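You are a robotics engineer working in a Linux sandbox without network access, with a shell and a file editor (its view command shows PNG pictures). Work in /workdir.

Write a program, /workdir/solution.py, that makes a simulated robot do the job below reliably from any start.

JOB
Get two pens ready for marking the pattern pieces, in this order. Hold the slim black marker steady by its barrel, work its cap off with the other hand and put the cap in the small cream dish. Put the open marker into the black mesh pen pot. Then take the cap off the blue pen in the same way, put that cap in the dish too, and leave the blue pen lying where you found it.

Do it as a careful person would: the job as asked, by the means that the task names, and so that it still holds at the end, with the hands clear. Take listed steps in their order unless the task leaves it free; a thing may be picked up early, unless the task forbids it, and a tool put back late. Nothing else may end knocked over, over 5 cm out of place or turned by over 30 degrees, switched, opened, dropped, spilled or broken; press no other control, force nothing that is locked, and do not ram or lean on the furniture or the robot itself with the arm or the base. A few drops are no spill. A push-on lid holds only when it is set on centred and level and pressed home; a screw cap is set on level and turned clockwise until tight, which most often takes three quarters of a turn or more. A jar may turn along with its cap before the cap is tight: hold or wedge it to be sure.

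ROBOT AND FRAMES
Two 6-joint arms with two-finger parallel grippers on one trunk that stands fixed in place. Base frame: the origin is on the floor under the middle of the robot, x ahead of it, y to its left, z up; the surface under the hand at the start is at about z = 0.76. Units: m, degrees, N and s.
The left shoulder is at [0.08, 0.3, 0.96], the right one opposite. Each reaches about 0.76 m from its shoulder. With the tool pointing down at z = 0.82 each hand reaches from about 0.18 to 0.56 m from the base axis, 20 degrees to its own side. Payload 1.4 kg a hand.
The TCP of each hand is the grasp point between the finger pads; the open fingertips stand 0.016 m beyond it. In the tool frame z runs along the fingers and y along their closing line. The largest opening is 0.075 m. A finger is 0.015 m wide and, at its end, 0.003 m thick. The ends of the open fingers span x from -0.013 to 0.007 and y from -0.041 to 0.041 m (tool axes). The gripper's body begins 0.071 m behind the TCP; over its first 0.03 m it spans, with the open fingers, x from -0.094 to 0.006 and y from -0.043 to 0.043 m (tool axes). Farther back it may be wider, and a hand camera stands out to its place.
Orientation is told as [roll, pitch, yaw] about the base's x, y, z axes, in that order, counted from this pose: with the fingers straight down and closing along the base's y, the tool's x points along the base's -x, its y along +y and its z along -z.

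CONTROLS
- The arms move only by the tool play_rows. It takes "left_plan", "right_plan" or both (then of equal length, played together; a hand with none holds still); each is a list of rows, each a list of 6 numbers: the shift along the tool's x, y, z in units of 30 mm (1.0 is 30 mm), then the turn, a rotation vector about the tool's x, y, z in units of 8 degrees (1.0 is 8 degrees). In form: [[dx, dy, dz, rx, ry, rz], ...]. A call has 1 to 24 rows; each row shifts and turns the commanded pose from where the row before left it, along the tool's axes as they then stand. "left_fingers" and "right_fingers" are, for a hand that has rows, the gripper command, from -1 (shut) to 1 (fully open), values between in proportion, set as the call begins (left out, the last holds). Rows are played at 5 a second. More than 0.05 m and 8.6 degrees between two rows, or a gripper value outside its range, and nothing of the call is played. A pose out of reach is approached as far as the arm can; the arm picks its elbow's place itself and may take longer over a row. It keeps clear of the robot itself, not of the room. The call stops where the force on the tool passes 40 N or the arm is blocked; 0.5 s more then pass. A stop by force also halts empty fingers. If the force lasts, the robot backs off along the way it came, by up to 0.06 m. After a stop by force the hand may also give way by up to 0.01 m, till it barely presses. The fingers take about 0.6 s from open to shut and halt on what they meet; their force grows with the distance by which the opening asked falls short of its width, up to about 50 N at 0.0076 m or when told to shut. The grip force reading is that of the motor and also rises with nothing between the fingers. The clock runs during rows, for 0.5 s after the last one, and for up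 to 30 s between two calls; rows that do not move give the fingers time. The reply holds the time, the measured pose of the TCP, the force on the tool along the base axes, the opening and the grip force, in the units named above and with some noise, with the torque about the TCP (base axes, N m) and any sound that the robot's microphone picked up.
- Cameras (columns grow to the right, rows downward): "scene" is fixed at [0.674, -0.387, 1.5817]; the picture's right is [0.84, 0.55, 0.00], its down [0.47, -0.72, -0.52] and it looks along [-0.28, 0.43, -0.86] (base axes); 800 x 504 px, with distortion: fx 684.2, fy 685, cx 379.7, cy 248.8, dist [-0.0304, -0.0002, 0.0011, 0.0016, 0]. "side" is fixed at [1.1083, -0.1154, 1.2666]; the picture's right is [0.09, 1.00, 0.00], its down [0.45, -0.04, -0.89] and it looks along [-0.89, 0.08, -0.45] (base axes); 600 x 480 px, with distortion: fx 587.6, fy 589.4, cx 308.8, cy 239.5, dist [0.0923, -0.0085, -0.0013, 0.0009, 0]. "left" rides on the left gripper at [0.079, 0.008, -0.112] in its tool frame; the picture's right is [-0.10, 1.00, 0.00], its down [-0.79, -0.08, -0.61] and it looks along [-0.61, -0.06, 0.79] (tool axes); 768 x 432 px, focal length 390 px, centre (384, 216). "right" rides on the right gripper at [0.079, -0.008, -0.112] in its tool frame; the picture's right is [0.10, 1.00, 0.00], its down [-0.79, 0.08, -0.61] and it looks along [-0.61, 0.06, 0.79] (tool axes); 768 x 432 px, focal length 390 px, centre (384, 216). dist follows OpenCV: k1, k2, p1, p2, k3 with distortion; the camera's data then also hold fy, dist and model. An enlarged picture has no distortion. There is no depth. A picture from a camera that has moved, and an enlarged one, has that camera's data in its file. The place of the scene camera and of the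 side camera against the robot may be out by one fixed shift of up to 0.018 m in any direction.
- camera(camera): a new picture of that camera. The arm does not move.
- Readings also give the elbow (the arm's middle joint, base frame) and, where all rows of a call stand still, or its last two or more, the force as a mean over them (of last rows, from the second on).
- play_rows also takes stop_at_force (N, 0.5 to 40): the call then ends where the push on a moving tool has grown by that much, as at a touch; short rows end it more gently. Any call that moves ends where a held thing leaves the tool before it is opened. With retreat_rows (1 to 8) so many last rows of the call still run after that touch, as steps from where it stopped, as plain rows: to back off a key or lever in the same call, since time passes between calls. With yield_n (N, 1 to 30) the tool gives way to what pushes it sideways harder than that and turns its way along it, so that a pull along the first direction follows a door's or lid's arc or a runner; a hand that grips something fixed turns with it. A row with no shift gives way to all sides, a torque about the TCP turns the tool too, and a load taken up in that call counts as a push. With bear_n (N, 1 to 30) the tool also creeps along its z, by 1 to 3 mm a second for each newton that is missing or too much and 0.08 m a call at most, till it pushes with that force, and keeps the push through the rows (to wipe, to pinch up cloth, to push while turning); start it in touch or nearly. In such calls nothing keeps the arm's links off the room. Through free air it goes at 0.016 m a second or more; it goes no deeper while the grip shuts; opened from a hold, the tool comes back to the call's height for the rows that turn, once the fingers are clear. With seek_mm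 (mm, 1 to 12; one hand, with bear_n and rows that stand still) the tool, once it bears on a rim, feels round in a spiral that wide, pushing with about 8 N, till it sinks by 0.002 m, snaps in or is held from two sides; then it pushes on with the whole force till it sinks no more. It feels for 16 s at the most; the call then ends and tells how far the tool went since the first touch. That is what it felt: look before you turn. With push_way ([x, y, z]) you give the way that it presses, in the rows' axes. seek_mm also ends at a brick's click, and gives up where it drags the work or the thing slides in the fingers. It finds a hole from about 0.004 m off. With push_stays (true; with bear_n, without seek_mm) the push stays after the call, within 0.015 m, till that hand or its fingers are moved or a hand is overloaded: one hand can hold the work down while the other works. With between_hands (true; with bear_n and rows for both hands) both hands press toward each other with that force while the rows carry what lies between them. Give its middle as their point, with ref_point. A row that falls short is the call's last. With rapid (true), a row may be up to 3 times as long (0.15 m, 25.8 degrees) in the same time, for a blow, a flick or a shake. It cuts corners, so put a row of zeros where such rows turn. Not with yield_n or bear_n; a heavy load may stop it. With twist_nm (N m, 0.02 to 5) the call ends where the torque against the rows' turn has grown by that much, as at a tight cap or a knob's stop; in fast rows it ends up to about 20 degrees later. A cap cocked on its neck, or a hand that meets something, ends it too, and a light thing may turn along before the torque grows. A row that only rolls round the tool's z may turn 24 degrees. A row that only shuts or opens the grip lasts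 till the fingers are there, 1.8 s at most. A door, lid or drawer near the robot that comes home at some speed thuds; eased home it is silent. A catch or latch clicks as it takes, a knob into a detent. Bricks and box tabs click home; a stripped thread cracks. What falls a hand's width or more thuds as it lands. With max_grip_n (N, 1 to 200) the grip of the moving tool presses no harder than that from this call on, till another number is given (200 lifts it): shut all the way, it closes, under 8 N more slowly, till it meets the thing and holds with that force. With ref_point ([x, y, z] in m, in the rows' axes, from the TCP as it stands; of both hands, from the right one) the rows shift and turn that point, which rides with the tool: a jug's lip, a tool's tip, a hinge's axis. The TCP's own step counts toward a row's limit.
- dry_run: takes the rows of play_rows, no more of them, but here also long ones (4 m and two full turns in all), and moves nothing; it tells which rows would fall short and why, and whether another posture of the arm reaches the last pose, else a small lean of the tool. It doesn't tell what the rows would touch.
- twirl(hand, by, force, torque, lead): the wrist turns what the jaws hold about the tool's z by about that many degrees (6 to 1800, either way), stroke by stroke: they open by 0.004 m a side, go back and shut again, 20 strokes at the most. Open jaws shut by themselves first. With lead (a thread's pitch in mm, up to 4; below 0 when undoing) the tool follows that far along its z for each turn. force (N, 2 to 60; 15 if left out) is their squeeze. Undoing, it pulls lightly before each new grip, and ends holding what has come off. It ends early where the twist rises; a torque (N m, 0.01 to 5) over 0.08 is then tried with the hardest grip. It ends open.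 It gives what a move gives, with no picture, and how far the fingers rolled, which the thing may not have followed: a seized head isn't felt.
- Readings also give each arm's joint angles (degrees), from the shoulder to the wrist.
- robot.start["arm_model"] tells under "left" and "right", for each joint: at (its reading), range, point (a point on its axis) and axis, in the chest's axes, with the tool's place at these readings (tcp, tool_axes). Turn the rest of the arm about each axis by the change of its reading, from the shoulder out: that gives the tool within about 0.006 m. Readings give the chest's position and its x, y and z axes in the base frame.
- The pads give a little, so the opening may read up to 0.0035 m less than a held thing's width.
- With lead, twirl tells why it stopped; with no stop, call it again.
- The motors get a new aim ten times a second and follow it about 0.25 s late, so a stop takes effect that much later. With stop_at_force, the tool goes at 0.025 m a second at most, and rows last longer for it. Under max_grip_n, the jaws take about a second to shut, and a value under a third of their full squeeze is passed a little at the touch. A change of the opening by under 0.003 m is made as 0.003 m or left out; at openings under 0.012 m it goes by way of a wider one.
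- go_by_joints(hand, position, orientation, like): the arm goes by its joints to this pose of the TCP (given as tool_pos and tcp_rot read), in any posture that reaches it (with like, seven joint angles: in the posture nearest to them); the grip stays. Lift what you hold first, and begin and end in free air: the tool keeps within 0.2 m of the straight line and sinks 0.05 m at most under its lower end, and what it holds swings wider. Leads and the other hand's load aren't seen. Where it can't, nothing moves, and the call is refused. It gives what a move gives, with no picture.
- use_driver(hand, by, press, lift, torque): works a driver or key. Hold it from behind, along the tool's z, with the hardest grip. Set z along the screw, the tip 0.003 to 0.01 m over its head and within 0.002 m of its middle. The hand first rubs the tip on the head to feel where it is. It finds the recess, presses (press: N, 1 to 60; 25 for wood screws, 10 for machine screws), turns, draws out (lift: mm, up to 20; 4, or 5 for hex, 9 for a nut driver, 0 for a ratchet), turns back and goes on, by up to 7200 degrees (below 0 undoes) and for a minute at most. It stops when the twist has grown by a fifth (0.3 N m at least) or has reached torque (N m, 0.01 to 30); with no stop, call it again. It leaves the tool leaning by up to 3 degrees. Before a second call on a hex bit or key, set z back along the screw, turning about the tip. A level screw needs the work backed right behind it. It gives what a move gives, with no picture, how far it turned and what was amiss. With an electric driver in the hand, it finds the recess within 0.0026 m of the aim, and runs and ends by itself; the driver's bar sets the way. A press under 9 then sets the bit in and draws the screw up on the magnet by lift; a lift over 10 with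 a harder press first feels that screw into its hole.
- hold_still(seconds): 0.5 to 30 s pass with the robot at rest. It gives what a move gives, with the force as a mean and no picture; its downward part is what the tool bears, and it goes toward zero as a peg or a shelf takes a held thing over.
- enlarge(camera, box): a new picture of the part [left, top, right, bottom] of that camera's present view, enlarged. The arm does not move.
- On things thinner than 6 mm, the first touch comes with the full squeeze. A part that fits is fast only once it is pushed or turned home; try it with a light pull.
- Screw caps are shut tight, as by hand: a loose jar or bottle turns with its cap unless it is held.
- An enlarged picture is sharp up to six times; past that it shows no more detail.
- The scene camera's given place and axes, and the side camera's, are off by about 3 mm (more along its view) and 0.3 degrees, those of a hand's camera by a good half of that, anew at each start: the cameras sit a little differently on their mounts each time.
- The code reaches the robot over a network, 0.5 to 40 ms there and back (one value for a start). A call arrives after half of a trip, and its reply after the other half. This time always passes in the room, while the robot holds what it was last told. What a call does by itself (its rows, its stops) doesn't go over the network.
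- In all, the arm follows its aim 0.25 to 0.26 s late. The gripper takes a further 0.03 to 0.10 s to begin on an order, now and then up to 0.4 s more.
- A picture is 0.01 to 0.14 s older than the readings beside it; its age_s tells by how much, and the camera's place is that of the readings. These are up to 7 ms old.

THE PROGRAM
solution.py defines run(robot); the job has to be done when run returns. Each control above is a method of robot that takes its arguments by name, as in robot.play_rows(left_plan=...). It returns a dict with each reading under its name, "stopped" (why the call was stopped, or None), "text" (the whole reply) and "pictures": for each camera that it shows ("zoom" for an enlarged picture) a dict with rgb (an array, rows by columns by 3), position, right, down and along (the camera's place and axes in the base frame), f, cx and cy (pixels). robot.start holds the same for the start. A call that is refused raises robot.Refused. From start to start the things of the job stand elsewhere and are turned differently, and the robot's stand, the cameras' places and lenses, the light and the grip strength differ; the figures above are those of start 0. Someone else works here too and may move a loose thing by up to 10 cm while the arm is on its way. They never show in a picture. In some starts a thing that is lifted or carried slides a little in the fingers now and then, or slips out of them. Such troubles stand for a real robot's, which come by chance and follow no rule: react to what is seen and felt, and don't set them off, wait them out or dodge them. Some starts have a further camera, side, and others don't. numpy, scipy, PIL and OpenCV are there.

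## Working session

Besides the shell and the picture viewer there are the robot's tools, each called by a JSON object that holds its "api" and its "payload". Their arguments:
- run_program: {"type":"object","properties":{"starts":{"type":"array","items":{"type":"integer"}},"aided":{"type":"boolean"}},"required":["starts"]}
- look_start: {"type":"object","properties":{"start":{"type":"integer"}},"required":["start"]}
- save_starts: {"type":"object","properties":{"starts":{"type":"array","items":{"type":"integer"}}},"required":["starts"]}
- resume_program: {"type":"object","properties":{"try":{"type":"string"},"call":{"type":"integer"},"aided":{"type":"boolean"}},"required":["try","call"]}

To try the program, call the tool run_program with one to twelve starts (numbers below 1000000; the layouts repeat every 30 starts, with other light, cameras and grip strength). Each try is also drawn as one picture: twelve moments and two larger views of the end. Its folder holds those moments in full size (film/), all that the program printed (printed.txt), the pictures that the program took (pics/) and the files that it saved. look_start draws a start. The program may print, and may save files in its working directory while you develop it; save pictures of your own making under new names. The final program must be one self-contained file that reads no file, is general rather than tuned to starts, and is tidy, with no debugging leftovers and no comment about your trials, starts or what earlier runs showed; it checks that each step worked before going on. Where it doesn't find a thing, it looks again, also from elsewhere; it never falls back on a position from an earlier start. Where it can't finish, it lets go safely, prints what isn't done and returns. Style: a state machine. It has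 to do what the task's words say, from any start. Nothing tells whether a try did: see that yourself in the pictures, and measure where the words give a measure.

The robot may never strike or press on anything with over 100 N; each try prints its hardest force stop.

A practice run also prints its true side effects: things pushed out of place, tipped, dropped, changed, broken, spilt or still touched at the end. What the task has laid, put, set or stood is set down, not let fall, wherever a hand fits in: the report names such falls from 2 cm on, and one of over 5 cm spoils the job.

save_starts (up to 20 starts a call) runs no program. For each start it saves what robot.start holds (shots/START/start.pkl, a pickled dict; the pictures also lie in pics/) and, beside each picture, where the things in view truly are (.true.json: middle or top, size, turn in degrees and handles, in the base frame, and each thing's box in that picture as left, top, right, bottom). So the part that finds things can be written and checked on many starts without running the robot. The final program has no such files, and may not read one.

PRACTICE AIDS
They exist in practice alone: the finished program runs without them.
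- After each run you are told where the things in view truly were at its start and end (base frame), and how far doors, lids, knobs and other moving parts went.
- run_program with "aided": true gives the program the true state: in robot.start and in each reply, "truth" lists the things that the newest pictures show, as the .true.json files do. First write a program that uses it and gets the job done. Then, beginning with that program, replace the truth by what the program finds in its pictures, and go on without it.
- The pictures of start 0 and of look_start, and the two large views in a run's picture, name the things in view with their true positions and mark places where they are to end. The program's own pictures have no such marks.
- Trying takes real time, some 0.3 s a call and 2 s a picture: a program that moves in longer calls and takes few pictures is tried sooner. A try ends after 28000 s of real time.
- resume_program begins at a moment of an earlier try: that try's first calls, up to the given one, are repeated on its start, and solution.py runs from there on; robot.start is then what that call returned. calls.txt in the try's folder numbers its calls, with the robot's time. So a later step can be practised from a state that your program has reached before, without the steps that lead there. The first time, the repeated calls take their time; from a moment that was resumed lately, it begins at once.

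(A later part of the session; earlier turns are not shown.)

```bash
cd /workdir/dev; cat src/e_find.py src/f_rig.py
```

```text
# ---------------------------------------------------------------------------- finding things

@dataclass(frozen=True)
class Part:
    """A capped pen, a bare barrel or a cap, with its radius at places along it."""
    name: str
    colour: str
    places: tuple
    radii: tuple

    @property
    def span(self):
        return self.places[0], self.places[-1]

    @property
    def middle(self):
        return sum(self.span) / 2

    def radius(self, place):
        return np.interp(place, self.places, self.radii)


def capped(name, colour):
    return Part(name, colour, (REAR, REAR + 0.003, CAP_MOUTH - 1e-4, CAP_MOUTH, CAP_TOP),
                (0.003, BARREL_RADIUS, BARREL_RADIUS, CAP_RADIUS, CAP_RADIUS))


def bare(name, colour):
    return Part("open " + name, colour, (REAR, REAR + 0.003, 0.046, NIB),
                (0.003, BARREL_RADIUS, BARREL_RADIUS, 0.001))


def cap_of(name, colour):
    return Part(f"{name}'s cap", colour, (CAP_MOUTH, CAP_TOP), (CAP_RADIUS, CAP_RADIUS))


def likeness(rgb, colour):
    """For each pixel, from 0 to 1, how well it fits a pen's colour."""
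    red, green, blue = np.moveaxis(np.log(blur(rgb, 1) + 10), -1, 0)
    bluish = np.clip((blue - (red + green) / 2 - 0.2) / 0.2, 0, 1)
    reddish = np.clip((red - (blue + green) / 2 - 0.4) / 0.25, 0, 1)
    return {"blue": bluish, "red": reddish, "black": 1 - np.maximum(bluish, reddish)}[colour]


def slopes(rgb, down=0.8, across=0.8):
    """The slopes of the logarithm of a picture along its rows' and its columns' count."""
    smooth = cv2.GaussianBlur(np.log(rgb + 12), (0, 0), sigmaX=across, sigmaY=down)
    return np.gradient(smooth, axis=(0, 1))


def edge_field(rgb, mask):
    """Edges as complex numbers: their strength from 0 to 1, and twice their normal's angle."""
    along_x, along_y = slopes(rgb)
    field = np.square(along_x + 1j * along_y).sum(-1)
    inner = cv2.erode(mask, np.ones((5, 5)))
    usual = np.median(np.abs(field)[inner > 0]) if inner.any() else 1
    return inner * field / (np.abs(field) + 8 * usual + 1e-5)


def correlate(image, kernel):
    return cv2.filter2D(np.ascontiguousarray(image, np.float32), -1, kernel.astype(np.float32),
                        borderType=cv2.BORDER_CONSTANT)


def kernel_points(half, cell):
    grid = plane_grid((0, 0), half, cell)
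    return grid[..., 0] + 1j * grid[..., 1]


def ring_response(view, middle, half, height, radius, width):
    """For each centre on a 1 mm grid: how much of a level ring shows as edges, and how much
    brighter its inside is than its outside."""
    rim = round(1000 * radius) + 12
    rgb, mask = view.flat(plane_grid(middle, half + rim / 1000, 0.001, TABLE + height))
    field, points = edge_field(rgb, mask), kernel_points(rim / 1000, 0.001)
    ring = np.exp(-0.5 * np.square((np.abs(points) - radius) / width))
    radial = ring * np.exp(2j * np.angle(points))
    seen = np.maximum(correlate(mask, ring), 0.6 * ring.sum())
    edges = (correlate(field.real, radial.real) + correlate(field.imag, radial.imag)) / seen
    inside, outside = (correlate(mask * np.log(rgb.mean(-1) + 12), band) / (correlate(mask, band) + 1)
                       for band in (np.abs(points) < radius, np.abs(np.abs(points) - radius - 0.008) < 0.004))
    return edges[rim:-rim, rim:-rim], (inside - outside)[rim:-rim, rim:-rim]


def best_centre(response, middle, half):
    index = np.unravel_index(response.argmax(), response.shape)
    return plane_grid(middle, half, 0.001)[index], float(response[index])


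def find_dish(view, middle, half):
    """The dish's place on the table within a square, and a score that is above 1 if it is sure."""
    edges, contrast = ring_response(view, middle, half, DISH_HEIGHT - 0.001, DISH_RADIUS - 0.001, 0.0017)
    return best_centre(edges * np.clip(contrast / 0.6, 0, 1) / 0.45, middle, half)


def find_pot(view, middle, half):
    """The pot's place on the table within a square, and a score that is above 1 if it is sure."""
    rim = ring_response(view, middle, half, POT_HEIGHT - 0.002, POT_RADIUS - 0.002, 0.0017)[0]
    foot = ring_response(view, middle, half, 0.006, POT_RADIUS - 0.002, 0.0017)[0]
    return best_centre((np.minimum(rim, 3 * foot + 0.15) + np.minimum(foot, rim)) / 0.45, middle, half)


class Strip:
    """A view's picture of the surroundings of a guessed pen, laid out along that pen."""

    CELL = 0.0003

    def __init__(self, view, part, guess, half_width=0.03):
        self.eye, self.part = view.position, part
        self.middle = guess.at(part.middle)
        across = unit(np.cross(self.middle - self.eye, guess.axis))
        self.axes = np.stack([guess.axis, across], -1)
        self.normal = np.cross(guess.axis, across)
        self.half = np.round(np.array([part.span[1] - part.middle + 0.05, half_width]) / self.CELL)
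        cells = np.stack(np.meshgrid(*(np.arange(-n, n + 1) for n in self.half), indexing="ij"), -1)
        rgb, mask = view.flat(self.middle + self.CELL * cells @ self.axes.T)
        mask = cv2.erode(mask, np.ones((9, 5)))
        grain = blur(np.square(slopes(rgb)[0]).sum(-1), 2)
        layers = []
        for slope, window, rough in ((slopes(rgb, down=6)[1], (1, 11), grain),
                                     (slopes(rgb, down=1.2, across=3)[0], (13, 1), 0)):
            size = cv2.morphologyEx(length(slope), cv2.MORPH_TOPHAT, np.ones(window))
            usual = np.median(size[mask > 0]) if mask.any() else 1
            crest = size / (cv2.dilate(size, np.ones(np.minimum(window, 5))) + 1e-9)
            layers.append(np.square(crest * size) / (size ** 2 + 20 * usual ** 2 + rough + 1e-4))
        self.layers = np.dstack(layers + [likeness(rgb, part.colour), mask]) * mask[..., None]

    def score(self, rod):
        """For each pose: how well the part's outline shows there, and the share that is in view."""
        part = self.part
        low, high = part.span
        rays = np.stack([rod.at(low), rod.at(high)], 1) - self.eye
        nearer = ((self.middle - self.eye) @ self.normal / (rays @ self.normal))[..., None]
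        ends = (self.eye + nearer * rays - self.middle) @ self.axes
        across = unit(ends[:, 1:] - ends[:, :1]) @ [[0, 1], [-1, 0]]

        def probe(places, offsets):
            shares = np.broadcast_to((places - low) / (high - low), (len(ends), np.shape(offsets)[-1]))[..., None]
            scale = nearer[:, :1] + shares * (nearer[:, 1:] - nearer[:, :1])
            points = ends[:, :1] + shares * (ends[:, 1:] - ends[:, :1]) + scale * offsets[:, None] * across
            cells = (points / self.CELL + self.half)[..., ::-1].astype(np.float32)
            return np.moveaxis(cv2.remap(self.layers, cells, None, cv2.INTER_LINEAR), -1, 0)

        places = np.repeat(np.linspace(low + 0.003, high - 0.003, 20), 2)
        sides = np.tile([-1, 1], 20)
        edge, _, _, seen = probe(places, sides * part.radius(places))
        clutter, _, spill, _ = probe(places[::3], sides[::3] * (part.radius(places[::3]) + 0.002))
        _, _, colour, colour_seen = probe(places[::3], sides[::3] * 0.6 * part.radius(places[::3]))
        beyond = np.repeat([low - 0.016, low - 0.008, high + 0.008, high + 0.016], 2)
        overrun = probe(beyond, sides[:8] * np.maximum(part.radius(beyond), BARREL_RADIUS))[0]
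        slant = np.abs((unit(rays) * rod.axis[:, None]).sum(-1))
        bulge = part.radius([low, high]) * slant / np.sqrt(1.01 - slant ** 2)
        steps = [low, high] + [-1, 1] * bulge
        if low < CAP_MOUTH < CAP_TOP == high:
            away = np.sign((rays[:, 1] * rod.axis).sum(-1))
            steps = np.c_[steps, CAP_MOUTH + away * bulge[:, 1]]
        steps = steps[..., None] + [-0.0008, 0, 0.0008]
        closed = probe(steps.reshape(len(steps), -1), np.zeros(steps[0].size))[1]
        share = seen.mean(1)
        total = edge.mean(1) / np.maximum(share, 0.5) + 0.3 * closed.reshape(steps.shape).max(2).mean(1)
        total -= 0.3 * clutter.mean(1) + 0.25 * overrun.mean(1)
        total -= 0.7 * (colour_seen - colour).mean(1) / np.maximum(share, 0.5)
        if part.colour != "black":
            total -= 0.5 * spill.mean(1)
        return total, share


def lying_rod(part, middle, heading):
    """The pose of a part that lies on the table with its middle over a point."""
    axis = direction(heading, (part.radii[-2] - part.radii[1]) / 0.105)
    centre = middle * [1, 1, 0] + (TABLE + (part.radii[1] + part.radii[-2]) / 2) * UP
    return Rod(centre - part.middle * axis, axis)


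def pen_candidates(view, part, middle, half, count):
    """Rough middles and headings of what looks most like a lying part, within a square."""
    grid = plane_grid(middle, half + 0.08, 0.0008, TABLE + CAP_RADIUS)
    rgb, mask = view.flat(grid)
    field, colour = edge_field(rgb, mask), likeness(rgb, part.colour) * mask
    phase = field / (np.abs(field) + 1e-9)
    harmonics = [field * colour * phase ** n for n in range(3)]
    harmonics = [cv2.pyrDown(h.real) + 1j * cv2.pyrDown(h.imag) for h in harmonics]
    grid, colour = grid[::2, ::2], cv2.pyrDown(colour)
    reach = part.span[1] - part.middle
    points = kernel_points(reach + 0.035, 0.0016)
    best, headings = np.zeros((2,) + colour.shape)
    for heading in np.arange(0, np.pi, 4 * DEG):
        local = points * np.exp(-1j * heading)
        along, across = np.abs(local.real), np.abs(local.imag)
        inside = (along < reach) & (across < 0.007)
        flanks = (along < reach) & (np.abs(across - 0.014) < 0.004)
        onward = (np.abs(along - reach - 0.02) < 0.015) & (across < 0.007)
        kernel = inside / inside.sum() - 0.7 * flanks / flanks.sum() - 0.7 * onward / onward.sum()
        evidence = colour
        if part.colour == "black":
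            evidence = sum((h * np.exp(-1j * n * (2 * heading + np.pi))).real
                           for n, h in enumerate(harmonics, 1)).clip(0, 1.5)
        response = correlate(evidence, kernel)
        headings[response > best] = heading
        best = np.maximum(best, response)
    best[np.abs(grid[..., :2] - middle[:2]).max(-1) > half] = 0
    found = []
    while len(found) < count and best.max() > 0.08:
        index = np.unravel_index(best.argmax(), best.shape)
        found.append((grid[index], headings[index]))
        ends = [grid[index] + side * 0.4 * reach * direction(headings[index]) for side in (-1, 1)]
        best[segment_distance(grid, *ends) < 0.01] = 0
    return found


def fit_lying(views, part, middle, heading, slack=0.006):
    """Fit a lying part near a guess, both ways round. Gives (score, pose) pairs, the better first."""
    strips = [Strip(view, part, lying_rod(part, middle, heading)) for view in views]
    along, across = direction(heading), direction(heading + np.pi / 2)
    fits = []
    for flip in (0, np.pi):
        def rods(rows):
            centre = middle + rows[..., :1] * along + rows[..., 1:2] * across
            return lying_rod(part, centre, heading + flip + rows[..., 2])

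        def cost(rows):
            return -np.mean([strip.score(rods(rows))[0] for strip in strips], axis=0)

        limit = np.array([0.018, slack, 0.005 / (part.span[1] - part.middle)])
        best, least = search(cost, -limit, limit, 2000)
        fits.append((-least, rods(best)))
    return sorted(fits, key=lambda fit: -fit[0])


# ---------------------------------------------------------------------------- moving and looking

class Setback(Exception):
    """A step did not work out. The job takes stock and tries again."""


class Rig:
    """The robot at its table: moves that keep clear of the things, and calibrated views."""

    def __init__(self, robot):
        self.robot = robot
        self.arms = [Arm(name, robot.start) for name in ("left", "right")]
        self.calibration = None
        self.dish = self.pot = None
        self.pot_filled = False
        self.lying = {}

    def other(self, arm):
        return self.arms[arm is self.arms[0]]

    # -- clearances

    def room_gaps(self, centres, radii):
        """For each ball, its distance from the dish, the pot, lying pens and unseen clutter."""
        gaps = np.maximum(0.45 - np.abs(centres[..., 1]), centres[..., 2] - TABLE - 0.15)
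        walls = [(self.dish, (0.032, DISH_FLOOR), (DISH_RADIUS, DISH_HEIGHT)),
                 (self.pot, (POT_RADIUS, 0), (POT_RADIUS, POT_HEIGHT))]
        if self.pot_filled:
            walls += [(self.pot, (0, 0.14), (0.055, 0.125)), (self.pot, (0.05, 0.1), (0.055, 0.125))]
        for middle, low, high in walls:
            if middle is not None:
                section = np.stack([length(centres[..., :2] - middle[:2]), centres[..., 2] - TABLE], -1)
                gaps = np.minimum(gaps, segment_distance(section, np.array(low), np.array(high)))
        for part, rod in self.lying.items():
            gaps = np.minimum(gaps, segment_distance(centres, *rod.at(part.span)) - CAP_RADIUS)
        return gaps - radii

    @staticmethod
    def body(arm, q, opening=None, load=None):
        """Balls that cover an arm and, after them, what it holds."""
        centres, radii = arm.balls(q, arm.opening if opening is None else opening)
        if load is not None:
            position, rotation = arm.pose_at(q)
            held = load.rod.at(np.linspace(*load.part.span, LOAD_BALLS))
            centres = np.concatenate([centres, position[..., None, :] + held @ transposed(rotation)], -2)
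            radii = np.r_[radii, [0.008] * LOAD_BALLS]
        return centres, radii

    def other_gaps(self, arm, centres, radii):
        """For each ball, its distance from the other arm as that stands."""
        other = self.other(arm)
        return ball_gaps(centres, radii, *self.body(other, other.q, load=other.load)).min(-1)

    def clearance(self, arm, q):
        """The least distance of an arm and its load from anything else."""
        centres, radii = self.body(arm, q, load=arm.load)
        gaps = np.minimum(self.room_gaps(centres, radii), self.other_gaps(arm, centres, radii))
        return np.minimum(gaps, centres[..., 2] - radii - TABLE).min(-1)

    def table_margin(self, points):
        """How far points lie inside the part of the table that the hands' cameras have seen."""
        corners = cv2.convexHull(self.calibration.table_points.astype(np.float32))[:, 0]
        along = unit(np.roll(corners, -1, axis=0) - corners)
        inward = np.stack([-along[:, 1], along[:, 0]], -1)
        return (points[..., :2] @ inward.T - (corners * inward).sum(1)).min(-1)

    # -- moves

    def call(self, control, **arguments):
        reply = getattr(self.robot, control)(**arguments)
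        for arm in self.arms:
            arm.read(reply)
        return reply

    def rest_where_it_is(self, arm):
        """After a stop the commanded pose is unknown: make it the measured one."""
        position, rotation = arm.command = arm.read_pose
        angles = Rotation.from_matrix(rotation @ np.diag([-1.0, 1.0, -1.0])).as_euler("xyz", True)
        try:
            self.call("go_by_joints", hand=arm.name, position=position.tolist(),
                      orientation=angles.tolist())
        except self.robot.Refused:
            pass

    def follow(self, arm, waypoints, pace=1.0):
        """Command the joints along straight lines through waypoints."""
        rows, poses, start = [], [arm.command], arm.commanded_q
        for goal in waypoints:
            shares = np.linspace(0, 1, 21)[:, None]
            positions, rotations = arm.command_for(start + shares * (goal - start))
            steps = 20 * max(length(np.diff(positions, axis=0)).max() / 0.03,
                             length(to_rotvec(transposed(rotations[:-1]) @ rotations[1:])).max() / (7 * DEG))
            shares = np.linspace(0, 1, int(steps / pace) + 2)[1:, None]
            poses += zip(*arm.command_for(start + shares * (goal - start)))
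            start = goal
        for (position, rotation), (next_position, next_rotation) in zip(poses, poses[1:]):
            rows.append(np.r_[(next_position - position) @ rotation / 0.03,
                              to_rotvec(rotation.T @ next_rotation) / (8 * DEG)].tolist())
        for first in range(0, len(rows), 24):
            reply = self.call("play_rows", **{arm.name + "_plan": rows[first:first + 24]})
            arm.command = poses[min(first + 24, len(rows))]
            if reply["stopped"]:
                self.rest_where_it_is(arm)
                raise Setback(f"the {arm.name} arm stopped: {reply['stopped']}")

    def settle(self, arm, q, tolerance=0.0015, tries=4):
        """Lead the command past the goal until the soft joints have got there."""
        position, rotation = arm.pose_at(q)
        for _ in range(tries):
            if (length(position - arm.pose[0]) < tolerance
                    and length(to_rotvec(rotation.T @ arm.pose[1])) < 15 * tolerance):
                break
            lead = arm.commanded_q - arm.q
            self.follow(arm, [q + np.clip(lead, -2.2 * FRICTION_LAG, 2.2 * FRICTION_LAG)])

    def go(self, arm, waypoints, pace=1.0, tolerance=0.0015):
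        goal = waypoints[-1]
        last_leg = goal - ([arm.q] + list(waypoints))[-2]
        lead = 0.8 * FRICTION_LAG * np.tanh(last_leg / (0.15 * DEG))
        self.follow(arm, list(waypoints[:-1]) + [goal + lead], pace)
        self.settle(arm, goal, tolerance)

    def glide(self, arm, position, rotation, pace=0.4, tolerance=0.0015):
        """Move the tool along a straight line."""
        here, axes = arm.pose
        shares = np.linspace(0, 1, int(length(position - here) / 0.03) + 2)[1:, None]
        waypoints, margins = arm.solve(here + shares * (position - here),
                                       from_rotvec(shares * to_rotvec(rotation @ axes.T)) @ axes)
        if margins.min() < -3 * DEG:
            raise Setback(f"a straight move is out of the {arm.name} arm's reach")
        self.go(arm, waypoints, pace, tolerance)

    def route(self, arm, goal):
        """Waypoints to joint angles by a way that is clear."""
        start = arm.q
        shares = np.linspace(0, 1, 31)
        bumps = np.stack([np.interp(shares, [0, 0.2, 0.8, 1], row) for row in np.eye(4)[1:3]], -1)
        straight = start + shares[:, None] * (goal - start)
        ends = self.clearance(arm, straight[[0, -1]])
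        wanted = np.minimum(0.028, np.minimum(ends[0] + 0.1 * shares, ends[1] + 0.1 * shares[::-1]))

        def paths(detours):
            return straight + bumps @ detours.reshape(-1, 2, 6)

        def cost(detours):
            q = paths(detours)
            beyond = np.maximum(JOINT_LIMITS[0] + 6 * DEG - q, q - JOINT_LIMITS[1] + 6 * DEG)
            total = 400 * np.maximum(0, wanted - self.clearance(arm, q)).max(-1)
            total += 50 * np.maximum(0, beyond[:, [6, 24]]).sum((1, 2))
            total += 50 * np.maximum(0, 24 * DEG - q[:, [6, 24], 2]).sum(1)
            places = arm.pose_at(q)[0]
            if arm.load is not None:
                total += 30 * np.maximum(0, 0.05 - self.table_margin(places)).mean(-1)
            return total + 4 * length(np.diff(places, axis=1)).sum(-1) + 0.3 * length(detours)

        detours = np.zeros(12)
        if (wanted - self.clearance(arm, straight)).max() > 0.002:
            positions, rotations = arm.pose_at(straight[[0, 6, 24, -1]])
            seeds = [detours]
            for rise in (0.02, 0.04, 0.07, 0.1, 0.15):
                raised = arm.solve(positions + rise * UP, rotations)[0]
                seeds += [(raised[pair] - straight[[6, 24]]).ravel() for pair in ([0, 3], [1, 2])]
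            limit = np.tile([0.5, 0.7, 0.7, 0.7, 0.6, 0.6], 2)
            detours = search(cost, -limit, limit, 70, 8, np.array(seeds))[0]
        path = paths(detours)[0]
        if (np.minimum(wanted - 0.004, 0.012) - self.clearance(arm, path)).max() > 0:
            raise Setback(f"no clear way for the {arm.name} arm")
        return path[[6, 24, -1]] if detours.any() else path[[-1]]

    def travel(self, arm, goal, tolerance=0.02):
        self.go(arm, self.route(arm, goal), 1.0 if arm.load is None else 0.8, tolerance)

    def fingers(self, arm, opening):
        self.call("play_rows", **{arm.name + "_plan": [[0] * 6] * 2,
                                  arm.name + "_fingers": 2 * opening / FULL_OPENING - 1})

    def park(self, arm):
        if length(arm.q - arm.home) > 3 * DEG:
            self.travel(arm, arm.home)

    # -- views

    def hide_arms(self, view, own=None):
        for arm in self.arms:
            for hull in arm.hand_hulls():
                view.hide_hull(hull)
            if arm is not own:
                centres, radii = arm.balls(arm.q, arm.opening)
                first = 2 * len(FINGER_BALLS) if self.calibration else 0
                view.hide_balls(centres[first:], radii[first:] + (0 if self.calibration else 0.008))
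        return view

    def overview(self):
        """All that the scene camera sees, in twice its detail."""
        whole = self.robot.camera(camera="scene")["pictures"]["scene"]
        height, width = whole["rgb"].shape[:2]
        boxes = [[x * width, y * height, (x + 0.54) * width, (y + 0.54) * height]
                 for x in (0, 0.46) for y in (0, 0.46)]
        view = stitch(whole, [self.robot.enlarge(camera="scene", box=[int(b) for b in box])
                              ["pictures"]["zoom"] for box in boxes])
        return self.hide_arms(self.calibration.scene_view(view) if self.calibration else view)

    def scene_close_up(self, point, radius):
        """An enlarged view of the scene camera around a point."""
        whole = self.calibration.scene_view(self.calibration.scene)
        size = whole.size / 2
        share = np.clip(radius * whole.focal / length(point - whole.position) / size[1], 0.17, 0.9)
        corner = np.clip(whole.project(point) / 2 - share * size / 2, 0, (1 - share) * size)
        box = [int(b) for b in (*corner, *(corner + share * size))]
        picture = self.robot.enlarge(camera="scene", box=box)["pictures"]["zoom"]
        return self.hide_arms(self.calibration.scene_view(View(picture)))

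    def hand_view(self, arm):
        """A new picture of a hand's camera. It also serves to refine the calibration."""
        self.call("hold_still", seconds=0.5)
        picture = self.robot.camera(camera=arm.name)["pictures"][arm.name]
        self.calibration.learn(arm, picture, self.hide_arms(self.calibration.hand_view(arm, picture), arm))
        return self.hide_arms(self.calibration.hand_view(arm, picture), arm)

    def viewpoint(self, arm, point, distance=0.24, wrist=None):
        """Joint angles at which a point shows above the fingertips in a hand's picture."""
        def joints(rows):
            heading, tilt, roll, reach = rows.T
            aim = turn(2, heading) @ turn(1, np.pi - tilt) @ turn(2, heading + roll)
            rotation = aim @ turn(1, 21 * DEG)
            return arm.solve(point - reach[..., None] * aim[..., 2] - rotation @ CAMERA_IN_TOOL, rotation)

        def cost(rows):
            q, margin = joints(rows)
            total = 20 * shortfall(margin, 12 * DEG) + 20 * shortfall(self.clearance(arm, q), 0.045)
            total += 2 * rows[:, 1] ** 2 + np.square((rows[:, 3] - distance) / 0.08)
            liked, weight = ((0, 0), 0.1) if wrist is None else (wrist, 3)
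            return total + weight * np.square(q[:, 4:] - liked).sum(-1)

        best, least = search(cost, [-np.pi, 0, -np.pi, 0.18], [np.pi, 60 * DEG, np.pi, 0.42], 900)
        return joints(best)[0], least

    def calibrate(self, scene, places):
        """Let each hand look at places on the table with its wrist turned in several ways."""
        self.calibration = Calibration(scene, self.arms)
        wrists = DEG * np.array([(0, 0), (25, 75), (-25, 20), (0, -75), (25, -20), (-20, -50), (0, 50)])
        for arm in self.arms:
            self.fingers(arm, 0.03)
            nearest = sorted(places, key=lambda place: -arm.side * place[1])
            for number, wrist in enumerate(wrists):
                if self.calibration.count(arm) < 4:
                    place = nearest[number % len(nearest)]
                    self.travel(arm, self.viewpoint(arm, place, wrist=wrist * arm.side)[0])
                    self.hand_view(arm)
            self.park(arm)
            if self.calibration.count(arm) < 2:
                raise Setback(f"the {arm.name} hand's pictures do not match the table")
```

```bash
cd /workdir/dev; cat src/g_plan.py src/h_job.py; cat spy.py tl.py m.py ed.py
```

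```text
# ---------------------------------------------------------------------------- planning

APPROACH_OPENING, RELEASE_OPENING = 0.034, 0.022
STANDOFF, PULL = 0.05, 0.07
CAP_GRIP, REAR_GRIP, FRONT_GRIP = 0.060, -0.048, 0.022
FEASIBLE = 25


@dataclass
class Load:
    """What a hand holds: the part, its pose in the tool's frame, and the place that is pinched."""
    part: Part
    rod: Rod
    place: float


def pinch(place, slant, depth):
    """A rod in the tool's frame that is pinched at a place, so deep behind the fingertips, with
    its axis turned by `slant` from the tool's x toward its z."""
    axis = turn(1, -np.asarray(slant))[..., 0]
    point = np.array([0.002 - 0.4 * depth, 0, FINGERTIP - depth])
    return Rod(point - np.asarray(place)[..., None] * axis, axis)


def tool_pose(rod, held, roll):
    """The tool pose that puts a held rod at a pose. At roll 0 the fingers come from above."""
    def frame(axis, side):
        side = unit(side - (side * axis).sum(-1, keepdims=True) * axis)
        return np.stack([axis, side, np.cross(axis, side)], -1)

    in_tool = frame(held.axis, np.where(held.axis[..., :1] < 0, -1, 1) * np.array([0.0, 1, 0]))
    rotation = frame(rod.axis, np.cross(rod.axis, UP)) @ turn(0, roll) @ transposed(in_tool)
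    return rod.origin - apply(rotation, held.origin), rotation


def backed_off(pose, distance):
    return pose[0] - distance * pose[1][..., 2], pose[1]


def raised(pose, height):
    return pose[0] + np.asarray(height)[..., None] * UP, pose[1]


def fingertip_height(pose, opening):
    corners = np.array([[x, side * (opening / 2 + 0.002), FINGERTIP]
                        for x in (-0.005, 0.005) for side in (-1, 1)])
    return pose[0][..., 2] + (pose[1][..., 2, :] @ corners.T).min(-1)


def lowered_onto(pose, load, level):
    """A pose shifted down until the load or a fingertip is at a level."""
    rod = load.rod.out_of(*pose)
    ends = np.minimum(*(rod.at(place)[..., 2] for place in load.part.span)) - load.part.radii[1]
    return raised(pose, level - np.minimum(ends, fingertip_height(pose, 2 * CAP_RADIUS)))


class Planner:
    """Chooses poses that are well within reach and clear of everything. Each plan comes with
    its cost first; one that costs more than FEASIBLE must not be carried out."""

    def __init__(self, rig):
        self.rig = rig

    def strain(self, arm, pose, opening, load=None, low=False, alone=True):
        """The cost of a pose, its joint angles and its balls. A low hand may touch down."""
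        q, margin = arm.solve(*pose)
        centres, radii = self.rig.body(arm, q, opening, load)
        room, height = self.rig.room_gaps(centres, radii), centres[..., 2] - radii - TABLE
        if low:
            room[..., :8] += 0.008
            height[..., :8] += 0.03
        gap = np.minimum(room, height).min(-1)
        if alone:
            gap = np.minimum(gap, self.rig.other_gaps(arm, centres, radii).min(-1))
        cost = 30 * shortfall(margin, 4 * DEG) + 3 * shortfall(margin, 16 * DEG)
        cost += 80 * shortfall(gap, 0.012) + 3 * shortfall(gap, 0.02 if low else 0.035)
        return cost, q, (centres, radii)

    def pick(self, arm, rod, places):
        """How to pinch a lying part: (cost, tool pose, place). The first place is the best."""
        plans = []
        for flip in (1, -1):
            def poses(rows):
                place, tilt, roll = rows.T
                pose = tool_pose(rod, pinch(place, (1 - flip) * np.pi / 2 - tilt, 0.006), roll)
                return raised(pose, TABLE - fingertip_height(pose, RELEASE_OPENING))

            def cost(rows):
                place, tilt, roll = rows.T
                pose = poses(rows)
                down, q, _ = self.strain(arm, pose, APPROACH_OPENING, low=True, alone=False)
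                above = self.strain(arm, raised(pose, STANDOFF), APPROACH_OPENING, alone=False)[0]
                return (down + 0.5 * above + np.square((tilt - 15 * DEG) / (25 * DEG))
                        + np.square(roll / (8 * DEG)) + np.square((place - places[0]) / 0.02)
                        + 0.3 * q[..., 5] ** 2)

            best, least = search(cost, [min(places), -25 * DEG, -22 * DEG],
                                 [max(places), 50 * DEG, 22 * DEG], 400, 5)
            plans.append((least, poses(best), best[0]))
        return min(plans, key=lambda plan: plan[0])

    def meeting(self, holder, place, slants):
        """Where a held pen meets the other hand, which is to pinch it at a place with a slant
        from one of the given ranges: (cost, the holder's joints, the other hand's grip, its roll)."""
        rig, load, taker = self.rig, holder.load, self.rig.other(holder)

        def layout(rows):
            x, y, z, heading, pitch, roll, taker_roll, slant = rows.T
            rod = Rod(np.stack([x, y, TABLE + z], -1), direction(heading, pitch))
            grip = pinch(place, slant, 0.009)
            return rod, tool_pose(rod, load.rod, roll), tool_pose(rod, grip, taker_roll), grip

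        def full_cost(rows):
            rod, held, taken, _ = layout(rows)
            total, q, holder_balls = self.strain(holder, held, holder.opening, load, alone=False)
            total += 0.3 * np.square(q - holder.q).sum(-1)
            waiting = backed_off(taken, STANDOFF)
            for pose in (taken, waiting):
                strain, _, balls = self.strain(taker, pose, APPROACH_OPENING, alone=False)
                gaps = ball_gaps(*balls, *holder_balls)
                gaps[:, :12, -LOAD_BALLS:] = 1
                gap = gaps.min((1, 2))
                total += 0.6 * strain + 80 * shortfall(gap, 0.018) + 3 * shortfall(gap, 0.04)
            for arm, pose, way in ((holder, held, load.place - place), (taker, taken, place - load.place)):
                apart = pose[0] + (PULL if way > 0 else -0.02) * rod.axis, pose[1]
                total += 0.6 * self.strain(arm, apart, holder.opening, alone=False)[0]
            sight = unit(rod.at(place) - waiting[0] - waiting[1] @ CAMERA_IN_TOOL)
            total += 3 * shortfall(np.abs((sight * held[1][..., 1]).sum(-1)), 0.65)
            total += 3 * shortfall(-sight[:, 2], 0.6)
            below = np.stack([rod.at(end) for end in (REAR, 0, CAP_TOP)], 1) * [1, 1, 0] + (TABLE + 0.03) * UP
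            total += 5 * shortfall(rig.table_margin(below).min(-1), 0.08)
            total += 3 * shortfall(rig.room_gaps(below, 0).min(-1), 0.06)
            return total + 25 * rows[:, 2]

        def cost(rows):
            _, held, taken, _ = layout(rows)
            margin = np.minimum(holder.solve(*held)[1], taker.solve(*taken)[1])
            total = 1e4 - margin
            within = np.flatnonzero(margin > 0)[:1500]
            if len(within):
                total[within] = full_cost(rows[within])
            return total

        heading = np.arctan2(*load.rod.out_of(*holder.pose).axis[1::-1])
        best, least = min((search(cost, [0.25, -0.22, 0.035, heading - np.pi, -0.7, -1.4, -1.5, low],
                                  [0.62, 0.22, 0.17, heading + np.pi, 0.7, 1.4, 1.5, high], 2400, 12)
                           for low, high in slants), key=lambda found: found[1])
        _, held, _, grip = layout(best)
        return least, holder.solve(*held)[0], grip, best[6]

    def lay(self, arm, middle, level, heading=None):
        """How to lay the load down with its middle over a point: (cost, tool pose)."""
        load = arm.load

        def poses(rows):
            swing, pitch, roll, x, y = rows.T
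            axis = direction((heading or 0) + swing, pitch)
            rod = Rod(middle + np.stack([x, y, 0 * x], -1) - load.part.middle * axis, axis)
            return lowered_onto(tool_pose(rod, load.rod, roll), load, level)

        def cost(rows):
            swing, pitch, roll, x, y = rows.T
            pose = poses(rows)
            total, q, _ = self.strain(arm, pose, RELEASE_OPENING, low=True)
            total += 0.5 * self.strain(arm, raised(pose, STANDOFF), RELEASE_OPENING, low=True)[0]
            centres, radii = self.rig.body(arm, q, load=load)
            room = self.rig.room_gaps(centres[:, -LOAD_BALLS:], load.part.radii[1]).min(-1)
            total += 3 * shortfall(room, 0.006) + (x ** 2 + y ** 2) / 0.012 ** 2
            total += np.square(pitch * np.ptp(load.part.span) / 0.008) + np.square(roll / (18 * DEG))
            if heading is None:
                return total + 0.2 * np.square(q - arm.q).sum(-1)
            return total + 8 * np.abs(np.sin(swing)) + 1.5 * np.abs(swing)

        limit = np.array([np.pi, 40 * DEG, 40 * DEG, 0.015, 0.015])
        level_seeds = np.linspace(-np.pi, np.pi, 37)[:, None] * np.eye(5)[0]
        best, least = search(cost, -limit, limit, 1200, 10, level_seeds)
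        return least, poses(best)

    def stand_in_pot(self, arm, load):
        """How to stand a held pen in the pot, free end down: (cost, pose above, pose inside)."""
        way = 1 if load.place < 0 else -1
        foot = load.part.span[way > 0]

        def poses(rows):
            heading, lean, roll = rows.T
            axis = -way * direction(heading, np.pi / 2 - lean)
            above = self.rig.pot + (POT_HEIGHT + 0.025) * UP
            inside = self.rig.pot + POT_FLOOR * UP - 0.05 * np.tan(lean)[..., None] * direction(heading)
            return [tool_pose(Rod(point - foot * axis, axis), load.rod, roll) for point in (above, inside)]

        def cost(rows):
            above, inside = poses(rows)
            total, q, _ = self.strain(arm, inside, RELEASE_OPENING, low=True)
            total += self.strain(arm, above, RELEASE_OPENING)[0]
            return total + np.square((rows[:, 1] - 12 * DEG) / (12 * DEG)) + 0.2 * np.square(q[:, 4:]).sum(-1)

        best, least = search(cost, [-np.pi, 2 * DEG, -np.pi], [np.pi, 26 * DEG, np.pi])
        return (least, *poses(best))


def run(robot):
    import time
    def P(*a): print(f'[{robot.n} {robot.t}s]',*a,file=robot.out,flush=True)
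    np.set_printoptions(precision=4,suppress=True)
    rig=Rig(robot); plan=Planner(rig); L,R=rig.arms
    v=rig.overview(); mid=np.array([.53,0,TABLE])
    rig.dish=find_dish(v,mid,.33)[0]; rig.pot=find_pot(v,mid,.33)[0]
    def find(v,part,mid,half):
        return max((fit_lying([v],part,m,h)[0] for m,h in pen_candidates(v,part,mid,half,2)),key=lambda f:f[0])
    pens=[('pattern marker','black'),('blue fabric pen','blue'),('red fabric pen','red')]
    for n,c in pens: rig.lying[capped(n,c)]=find(v,capped(n,c),mid,.33)[1]
    a,b=[r.origin for r in rig.lying.values()][:2]
    rig.calibrate(v,[a,b,(a+b)/2])
    def truth(n,arm,tag):
        rig.scene_close_up(arm.pose[0],0.13)
        W=lambda t:L.base_turn@np.array(t['centre'])+L.base_shift*[1,1,0]
        for t in robot.truth:
            if t['name'] in (n,'pen cap') and length(W(t)-arm.pose[0])<.13: P(tag,t['name'],'in tool',(W(t)-arm.pose[0])@arm.pose[1],t['centre'],t['yaw'],t['tilt'])
        if arm.load: P('  believed',arm.load.rod.origin,arm.load.rod.at(.058),'w',L.opening,R.opening)
    def refresh():
        v=rig.scene_close_up(rig.pot,.17); c,s=find_pot(v,rig.pot,.12); P('pot',c,s)
        if s>1.5: rig.pot=c
        v=rig.scene_close_up(rig.dish,.17); c,s=find_dish(v,rig.dish,.12); P('dish',c,s)
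        if s>1: rig.dish=c
    for (n,c),arm,places,place2,slants in zip(pens,(L,R),((CAP_GRIP,CAP_GRIP+.002),(-0.03,-0.05)),(REAR_GRIP,CAP_GRIP),([(30*DEG,55*DEG)],[(-35*DEG,20*DEG),(145*DEG,200*DEG)])):
        part=capped(n,c); rod=rig.lying.pop(part); other=rig.other(arm)
        refresh()
        rig.fingers(arm,APPROACH_OPENING)
        for k in range(3):
            cost,pose,place=plan.pick(arm,rod,places); P('pick',cost,np.degrees(arm.solve(*pose)[0]))
            rig.travel(arm,arm.solve(*raised(pose,STANDOFF))[0],0.004)
            sc,new=find(rig.hand_view(arm),part,rod.origin,.12); P('seen',sc,new.origin-rod.origin,new.axis@rod.axis)
            if new.axis@rod.axis<0: new=Rod(new.at(.0075),-new.axis)
            d=length(new.origin-rod.origin); rod=new
            if d<.01: break
        cost,pose,place=plan.pick(arm,rod,places)
        rig.glide(arm,*raised(pose,0.014)); rig.fingers(arm,RELEASE_OPENING); rig.glide(arm,*raised(pose,-0.002),pace=.2); P('down',arm.pose[0]-pose[0])
        rig.fingers(arm,0); P('shut',arm.opening,arm.pose[0]-pose[0])
        h=rod.into(*arm.pose); arm.load=Load(part,Rod(h.origin*[1,0,1],unit(h.axis*[1,0,1])),place)
        rig.glide(arm,*raised(pose,0.035),tolerance=.01); truth(n,arm,'lifted'); rig.hand_view(arm)
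        refresh()
        t=time.process_time(); cost,q,grip,roll=plan.meeting(arm,place2,slants); P('meet',cost,np.degrees(q),np.degrees(roll),grip,time.process_time()-t)
        rig.travel(arm,q); truth(n,arm,'presented')
        rod=arm.load.rod.out_of(*arm.pose); pose=tool_pose(rod,grip,roll); P(rod,np.degrees(other.solve(*pose)[0]))
        rig.fingers(other,APPROACH_OPENING); rig.travel(other,other.solve(*backed_off(pose,STANDOFF))[0],0.004); rig.hand_view(other); truth(n,arm,'standoff')
        rod=arm.load.rod.out_of(*arm.pose); pose=tool_pose(rod,grip,roll)
        rig.glide(other,*pose); P('there',other.pose[0]-pose[0]); rig.hand_view(other); rig.fingers(other,0); other.load=Load(part,grip,place2); truth(n,other,'both')
        capper,holder=(arm,other) if place>0 else (other,arm)
        p0,h0=capper.pose,holder.pose; c0=capper.pose_at(capper.commanded_q)
        for k in range(1,8):
            rig.follow(capper,[capper.solve(c0[0]+.01*k*rod.axis,c0[1])[0]],.2); r=robot.log[-1][3]
            P('pull',k,(capper.pose[0]-p0[0])@rod.axis,(holder.pose[0]-h0[0])@rod.axis,np.array(r[capper.name+'_wrist_force'])@rod.axis,np.array(r[holder.name+'_wrist_force'])@rod.axis,L.opening,R.opening,r.get('sound'))
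        capper.load.part=cap_of(n,c); holder.load.part=bare(n,c); truth(n,capper,'pulled'); truth(n,holder,'pulled'); rig.hand_view(capper); rig.hand_view(holder)
        rig.glide(holder,holder.pose[0]+[0,holder.side*.12,.03],holder.pose[1],tolerance=.02)
        refresh()
        cost,pose=plan.lay(capper,rig.dish,TABLE+DISH_FLOOR); P('lay',cost,np.degrees(capper.solve(*pose)[0]))
        rig.travel(capper,capper.solve(*raised(pose,STANDOFF))[0]); rig.hand_view(capper); rig.glide(capper,*raised(pose,-.002)); P('down',capper.pose[0]-pose[0]); truth(n,capper,'in dish')
        rig.lying[capper.load.part]=capper.load.rod.out_of(*capper.pose)
        rig.fingers(capper,RELEASE_OPENING); capper.load=None; rig.glide(capper,*raised(pose,STANDOFF),tolerance=.02); truth(n,capper,'left in dish'); rig.hand_view(capper); rig.park(capper)
        refresh()
        if c=='black':
            cost,above,inside=plan.stand_in_pot(holder,holder.load); P('pot',cost,np.degrees(holder.solve(*inside)[0]))
            rig.travel(holder,holder.solve(*above)[0],.004); truth(n,holder,'above pot'); rig.hand_view(holder); rig.glide(holder,*inside,tolerance=.003); P('down',holder.pose[0]-inside[0]); truth(n,holder,'in pot')
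            rig.fingers(holder,APPROACH_OPENING); holder.load=None; rig.glide(holder,*raised(backed_off(inside,.03),.04),tolerance=.02); rig.pot_filled=True
        else:
            cost,pose=plan.lay(holder,new.origin,TABLE,np.arctan2(new.axis[1],new.axis[0])); P('lay',cost)
            rig.travel(holder,holder.solve(*raised(pose,.035))[0]); rig.hand_view(holder); rig.glide(holder,*raised(pose,-.001)); P('down',holder.pose[0]-pose[0]); truth(n,holder,'on table')
            rig.fingers(holder,RELEASE_OPENING); holder.load=None; rig.glide(holder,*raised(pose,STANDOFF),tolerance=.02)
        truth(n,holder,'left'); rig.hand_view(holder); rig.park(holder)
    rig.overview()
import pickle, time, copy, numpy as np, os
class Spy:
    """logs calls and truth for development"""
    def __init__(s,robot):
        s.r=robot; s.start=robot.start; s.Refused=robot.Refused; s.n=0; s.log=[]; s.truth=s.things(robot.start); s.k=0; s.t=0
    def things(s,r):
        t=r.get('truth') or []
        return t if isinstance(t,list) else t['things']
    def __getattr__(s,name):
        def f(**k):
            s.n+=1
            r=getattr(s.r,name)(**k)
            if r.get('pictures'): s.truth=s.things(r)
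            s.t=r.get('time_s',s.t)
            s.log.append((s.n,name,k,{a:b for a,b in r.items() if a!='pictures'}))
            return r
        return f
    def save_view(s,tag,v,rig,**more):
        d=dict(v.__dict__); d['rgb']=np.clip(v.rgb,0,255).astype(np.float16 if tag=='over' else np.uint8); d['clear']=v.clear.astype(np.uint8)
        arms={a.name:dict(q=a.q,pose=a.pose,opening=a.opening,hulls=a.hand_hulls(),load=None if a.load is None else (a.load.part.name,a.load.part.span,a.load.rod.origin,a.load.rod.axis,a.load.place)) for a in rig.arms}
        pickle.dump(dict(view=d,truth=s.truth,arms=arms,base=(rig.arms[0].base_shift,rig.arms[0].base_turn),**more),open(f'v{s.n:03d}_{tag}.pkl','wb'))
def hook(sol,spy):
    R=sol.Rig
    o1,o2,o3=R.overview,R.scene_close_up,R.hand_view
    def a(self): v=o1(self); spy.save_view('over',v,self); return v
    def b(self,p,r): v=o2(self,p,r); spy.save_view('zoom',v,self,point=p); return v
    def c(self,arm): v=o3(self,arm); spy.save_view(arm.name,v,self); return v
    R.overview,R.scene_close_up,R.hand_view=a,b,c
    l=sol.Calibration.learn
    def learn(self,arm,picture,view):
        p0,R0=arm.pose; t=time.process_time(); ok=l(self,arm,picture,view); p,Rr=arm.pose
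        if ok:
            S=self.sightings[-1]; tp=self.pivot+(1+self.values[2])*(S[5]-self.pivot); v=self.hand_view(arm,picture); dR=S[6]@v.rotation.T
            e=tp+dR@(p-v.position)-p
        print(f'  [{spy.n}] learn',arm.name,ok,'change',np.round((p-p0)*1000,1),'%.1f deg'%np.degrees(sol.length(sol.to_rotvec(Rr@R0.T))),('resid %s %.2f'%(np.round(e*1000,1),np.degrees(sol.length(sol.to_rotvec(dR))))) if ok else '','%.1fs'%(time.process_time()-t),file=spy.out)
        return ok
    sol.Calibration.learn=learn
import sys,pickle,json,glob,time; sys.path.insert(0,'/workdir/dev')
from sol import *
from mont import mont
np.set_printoptions(precision=1,suppress=True,linewidth=200)
def load(f):
    d=pickle.load(open(f,'rb')); v=View.__new__(View); v.__dict__=d['view']; v.rgb=v.rgb.astype(np.float32); v.clear=v.clear.astype(np.float32); d['v']=v
    for t in d['truth']:
        t['w']=d['base'][1]@np.array(t['centre'])+d['base'][0]*[1,1,0]
    return d
def start_view(s,cam='scene'):
    d=pickle.load(open(f'/workdir/shots/{s}/start.pkl','rb')); c=d['pictures'][cam]
    K=np.array([[c['f'],0,c['cx']-.5],[0,c['fy'],c['cy']-.5],[0,0,1]]); K2=K.copy(); K2[1,1]=c['f']
    v=View(dict(c,rgb=cv2.undistort(c['rgb'],K,np.array(c['dist']),None,K2)))
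    class R: start=d
    Rig(R).hide_arms(v)
    return v,json.load(open(f'/workdir/shots/{s}/pics/000_scene.true.json'))['things']
def true_pen(T,name,key='centre'):
    b=[t for t in T if t['name']==name]
    caps=[np.array(t[key]) for t in T if t['name']=='pen cap']
    if not b or not caps: return None
    b=np.array(b[0][key]); c=min(caps,key=lambda c:abs(length(c-b)-.058))
    return Rod(b,unit(c-b)) if abs(length(c-b)-.058)<.004 else None
def show(v): return np.ascontiguousarray((255*(np.clip(v.rgb,0,255)[:,:,::-1]/255)**.7*(0.6+0.4*v.clear[...,None])).astype(np.uint8))
def draw(im,v,part,rod,col=(0,255,0)):
    s=np.linspace(*part.span,25); P=rod.at(s); n=unit(np.cross(P-v.position,rod.axis))*part.radius(s)[:,None]
    for u in v.project(np.vstack([P+n,P-n])): cv2.circle(im,(int(u[0]+.5),int(u[1]+.5)),1,col,-1)
def drawring(im,v,c,r,h,col=(0,255,0)):
    for u in v.project(np.r_[c[:2],TABLE+h]+r*direction(np.linspace(0,6.28,30))): cv2.circle(im,(int(u[0]+.5),int(u[1]+.5)),1,col,-1)
import sys,cv2; sys.path.insert(0,'/workdir/dev')
from mont import mont
cols=int(sys.argv[1]); sc=float(sys.argv[2])
ims=[]
for f in sys.argv[3:]:
    im=cv2.imread(f); cv2.putText(im,f.split('/')[-1][:-4],(5,int(16/sc)),0,0.5/sc,(0,255,255),max(1,int(1/sc))); ims.append(im)
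cv2.imwrite('/workdir/dev/v.png',mont(ims,cols,sc))
def sub(f,*pairs):
    p='/workdir/dev/src/'+f; s=open(p).read()
    for a,b in zip(pairs[::2],pairs[1::2]):
        assert s.count(a)==1,(f,s.count(a),a)
        s=s.replace(a,b)
    open(p,'w').write(s)
```

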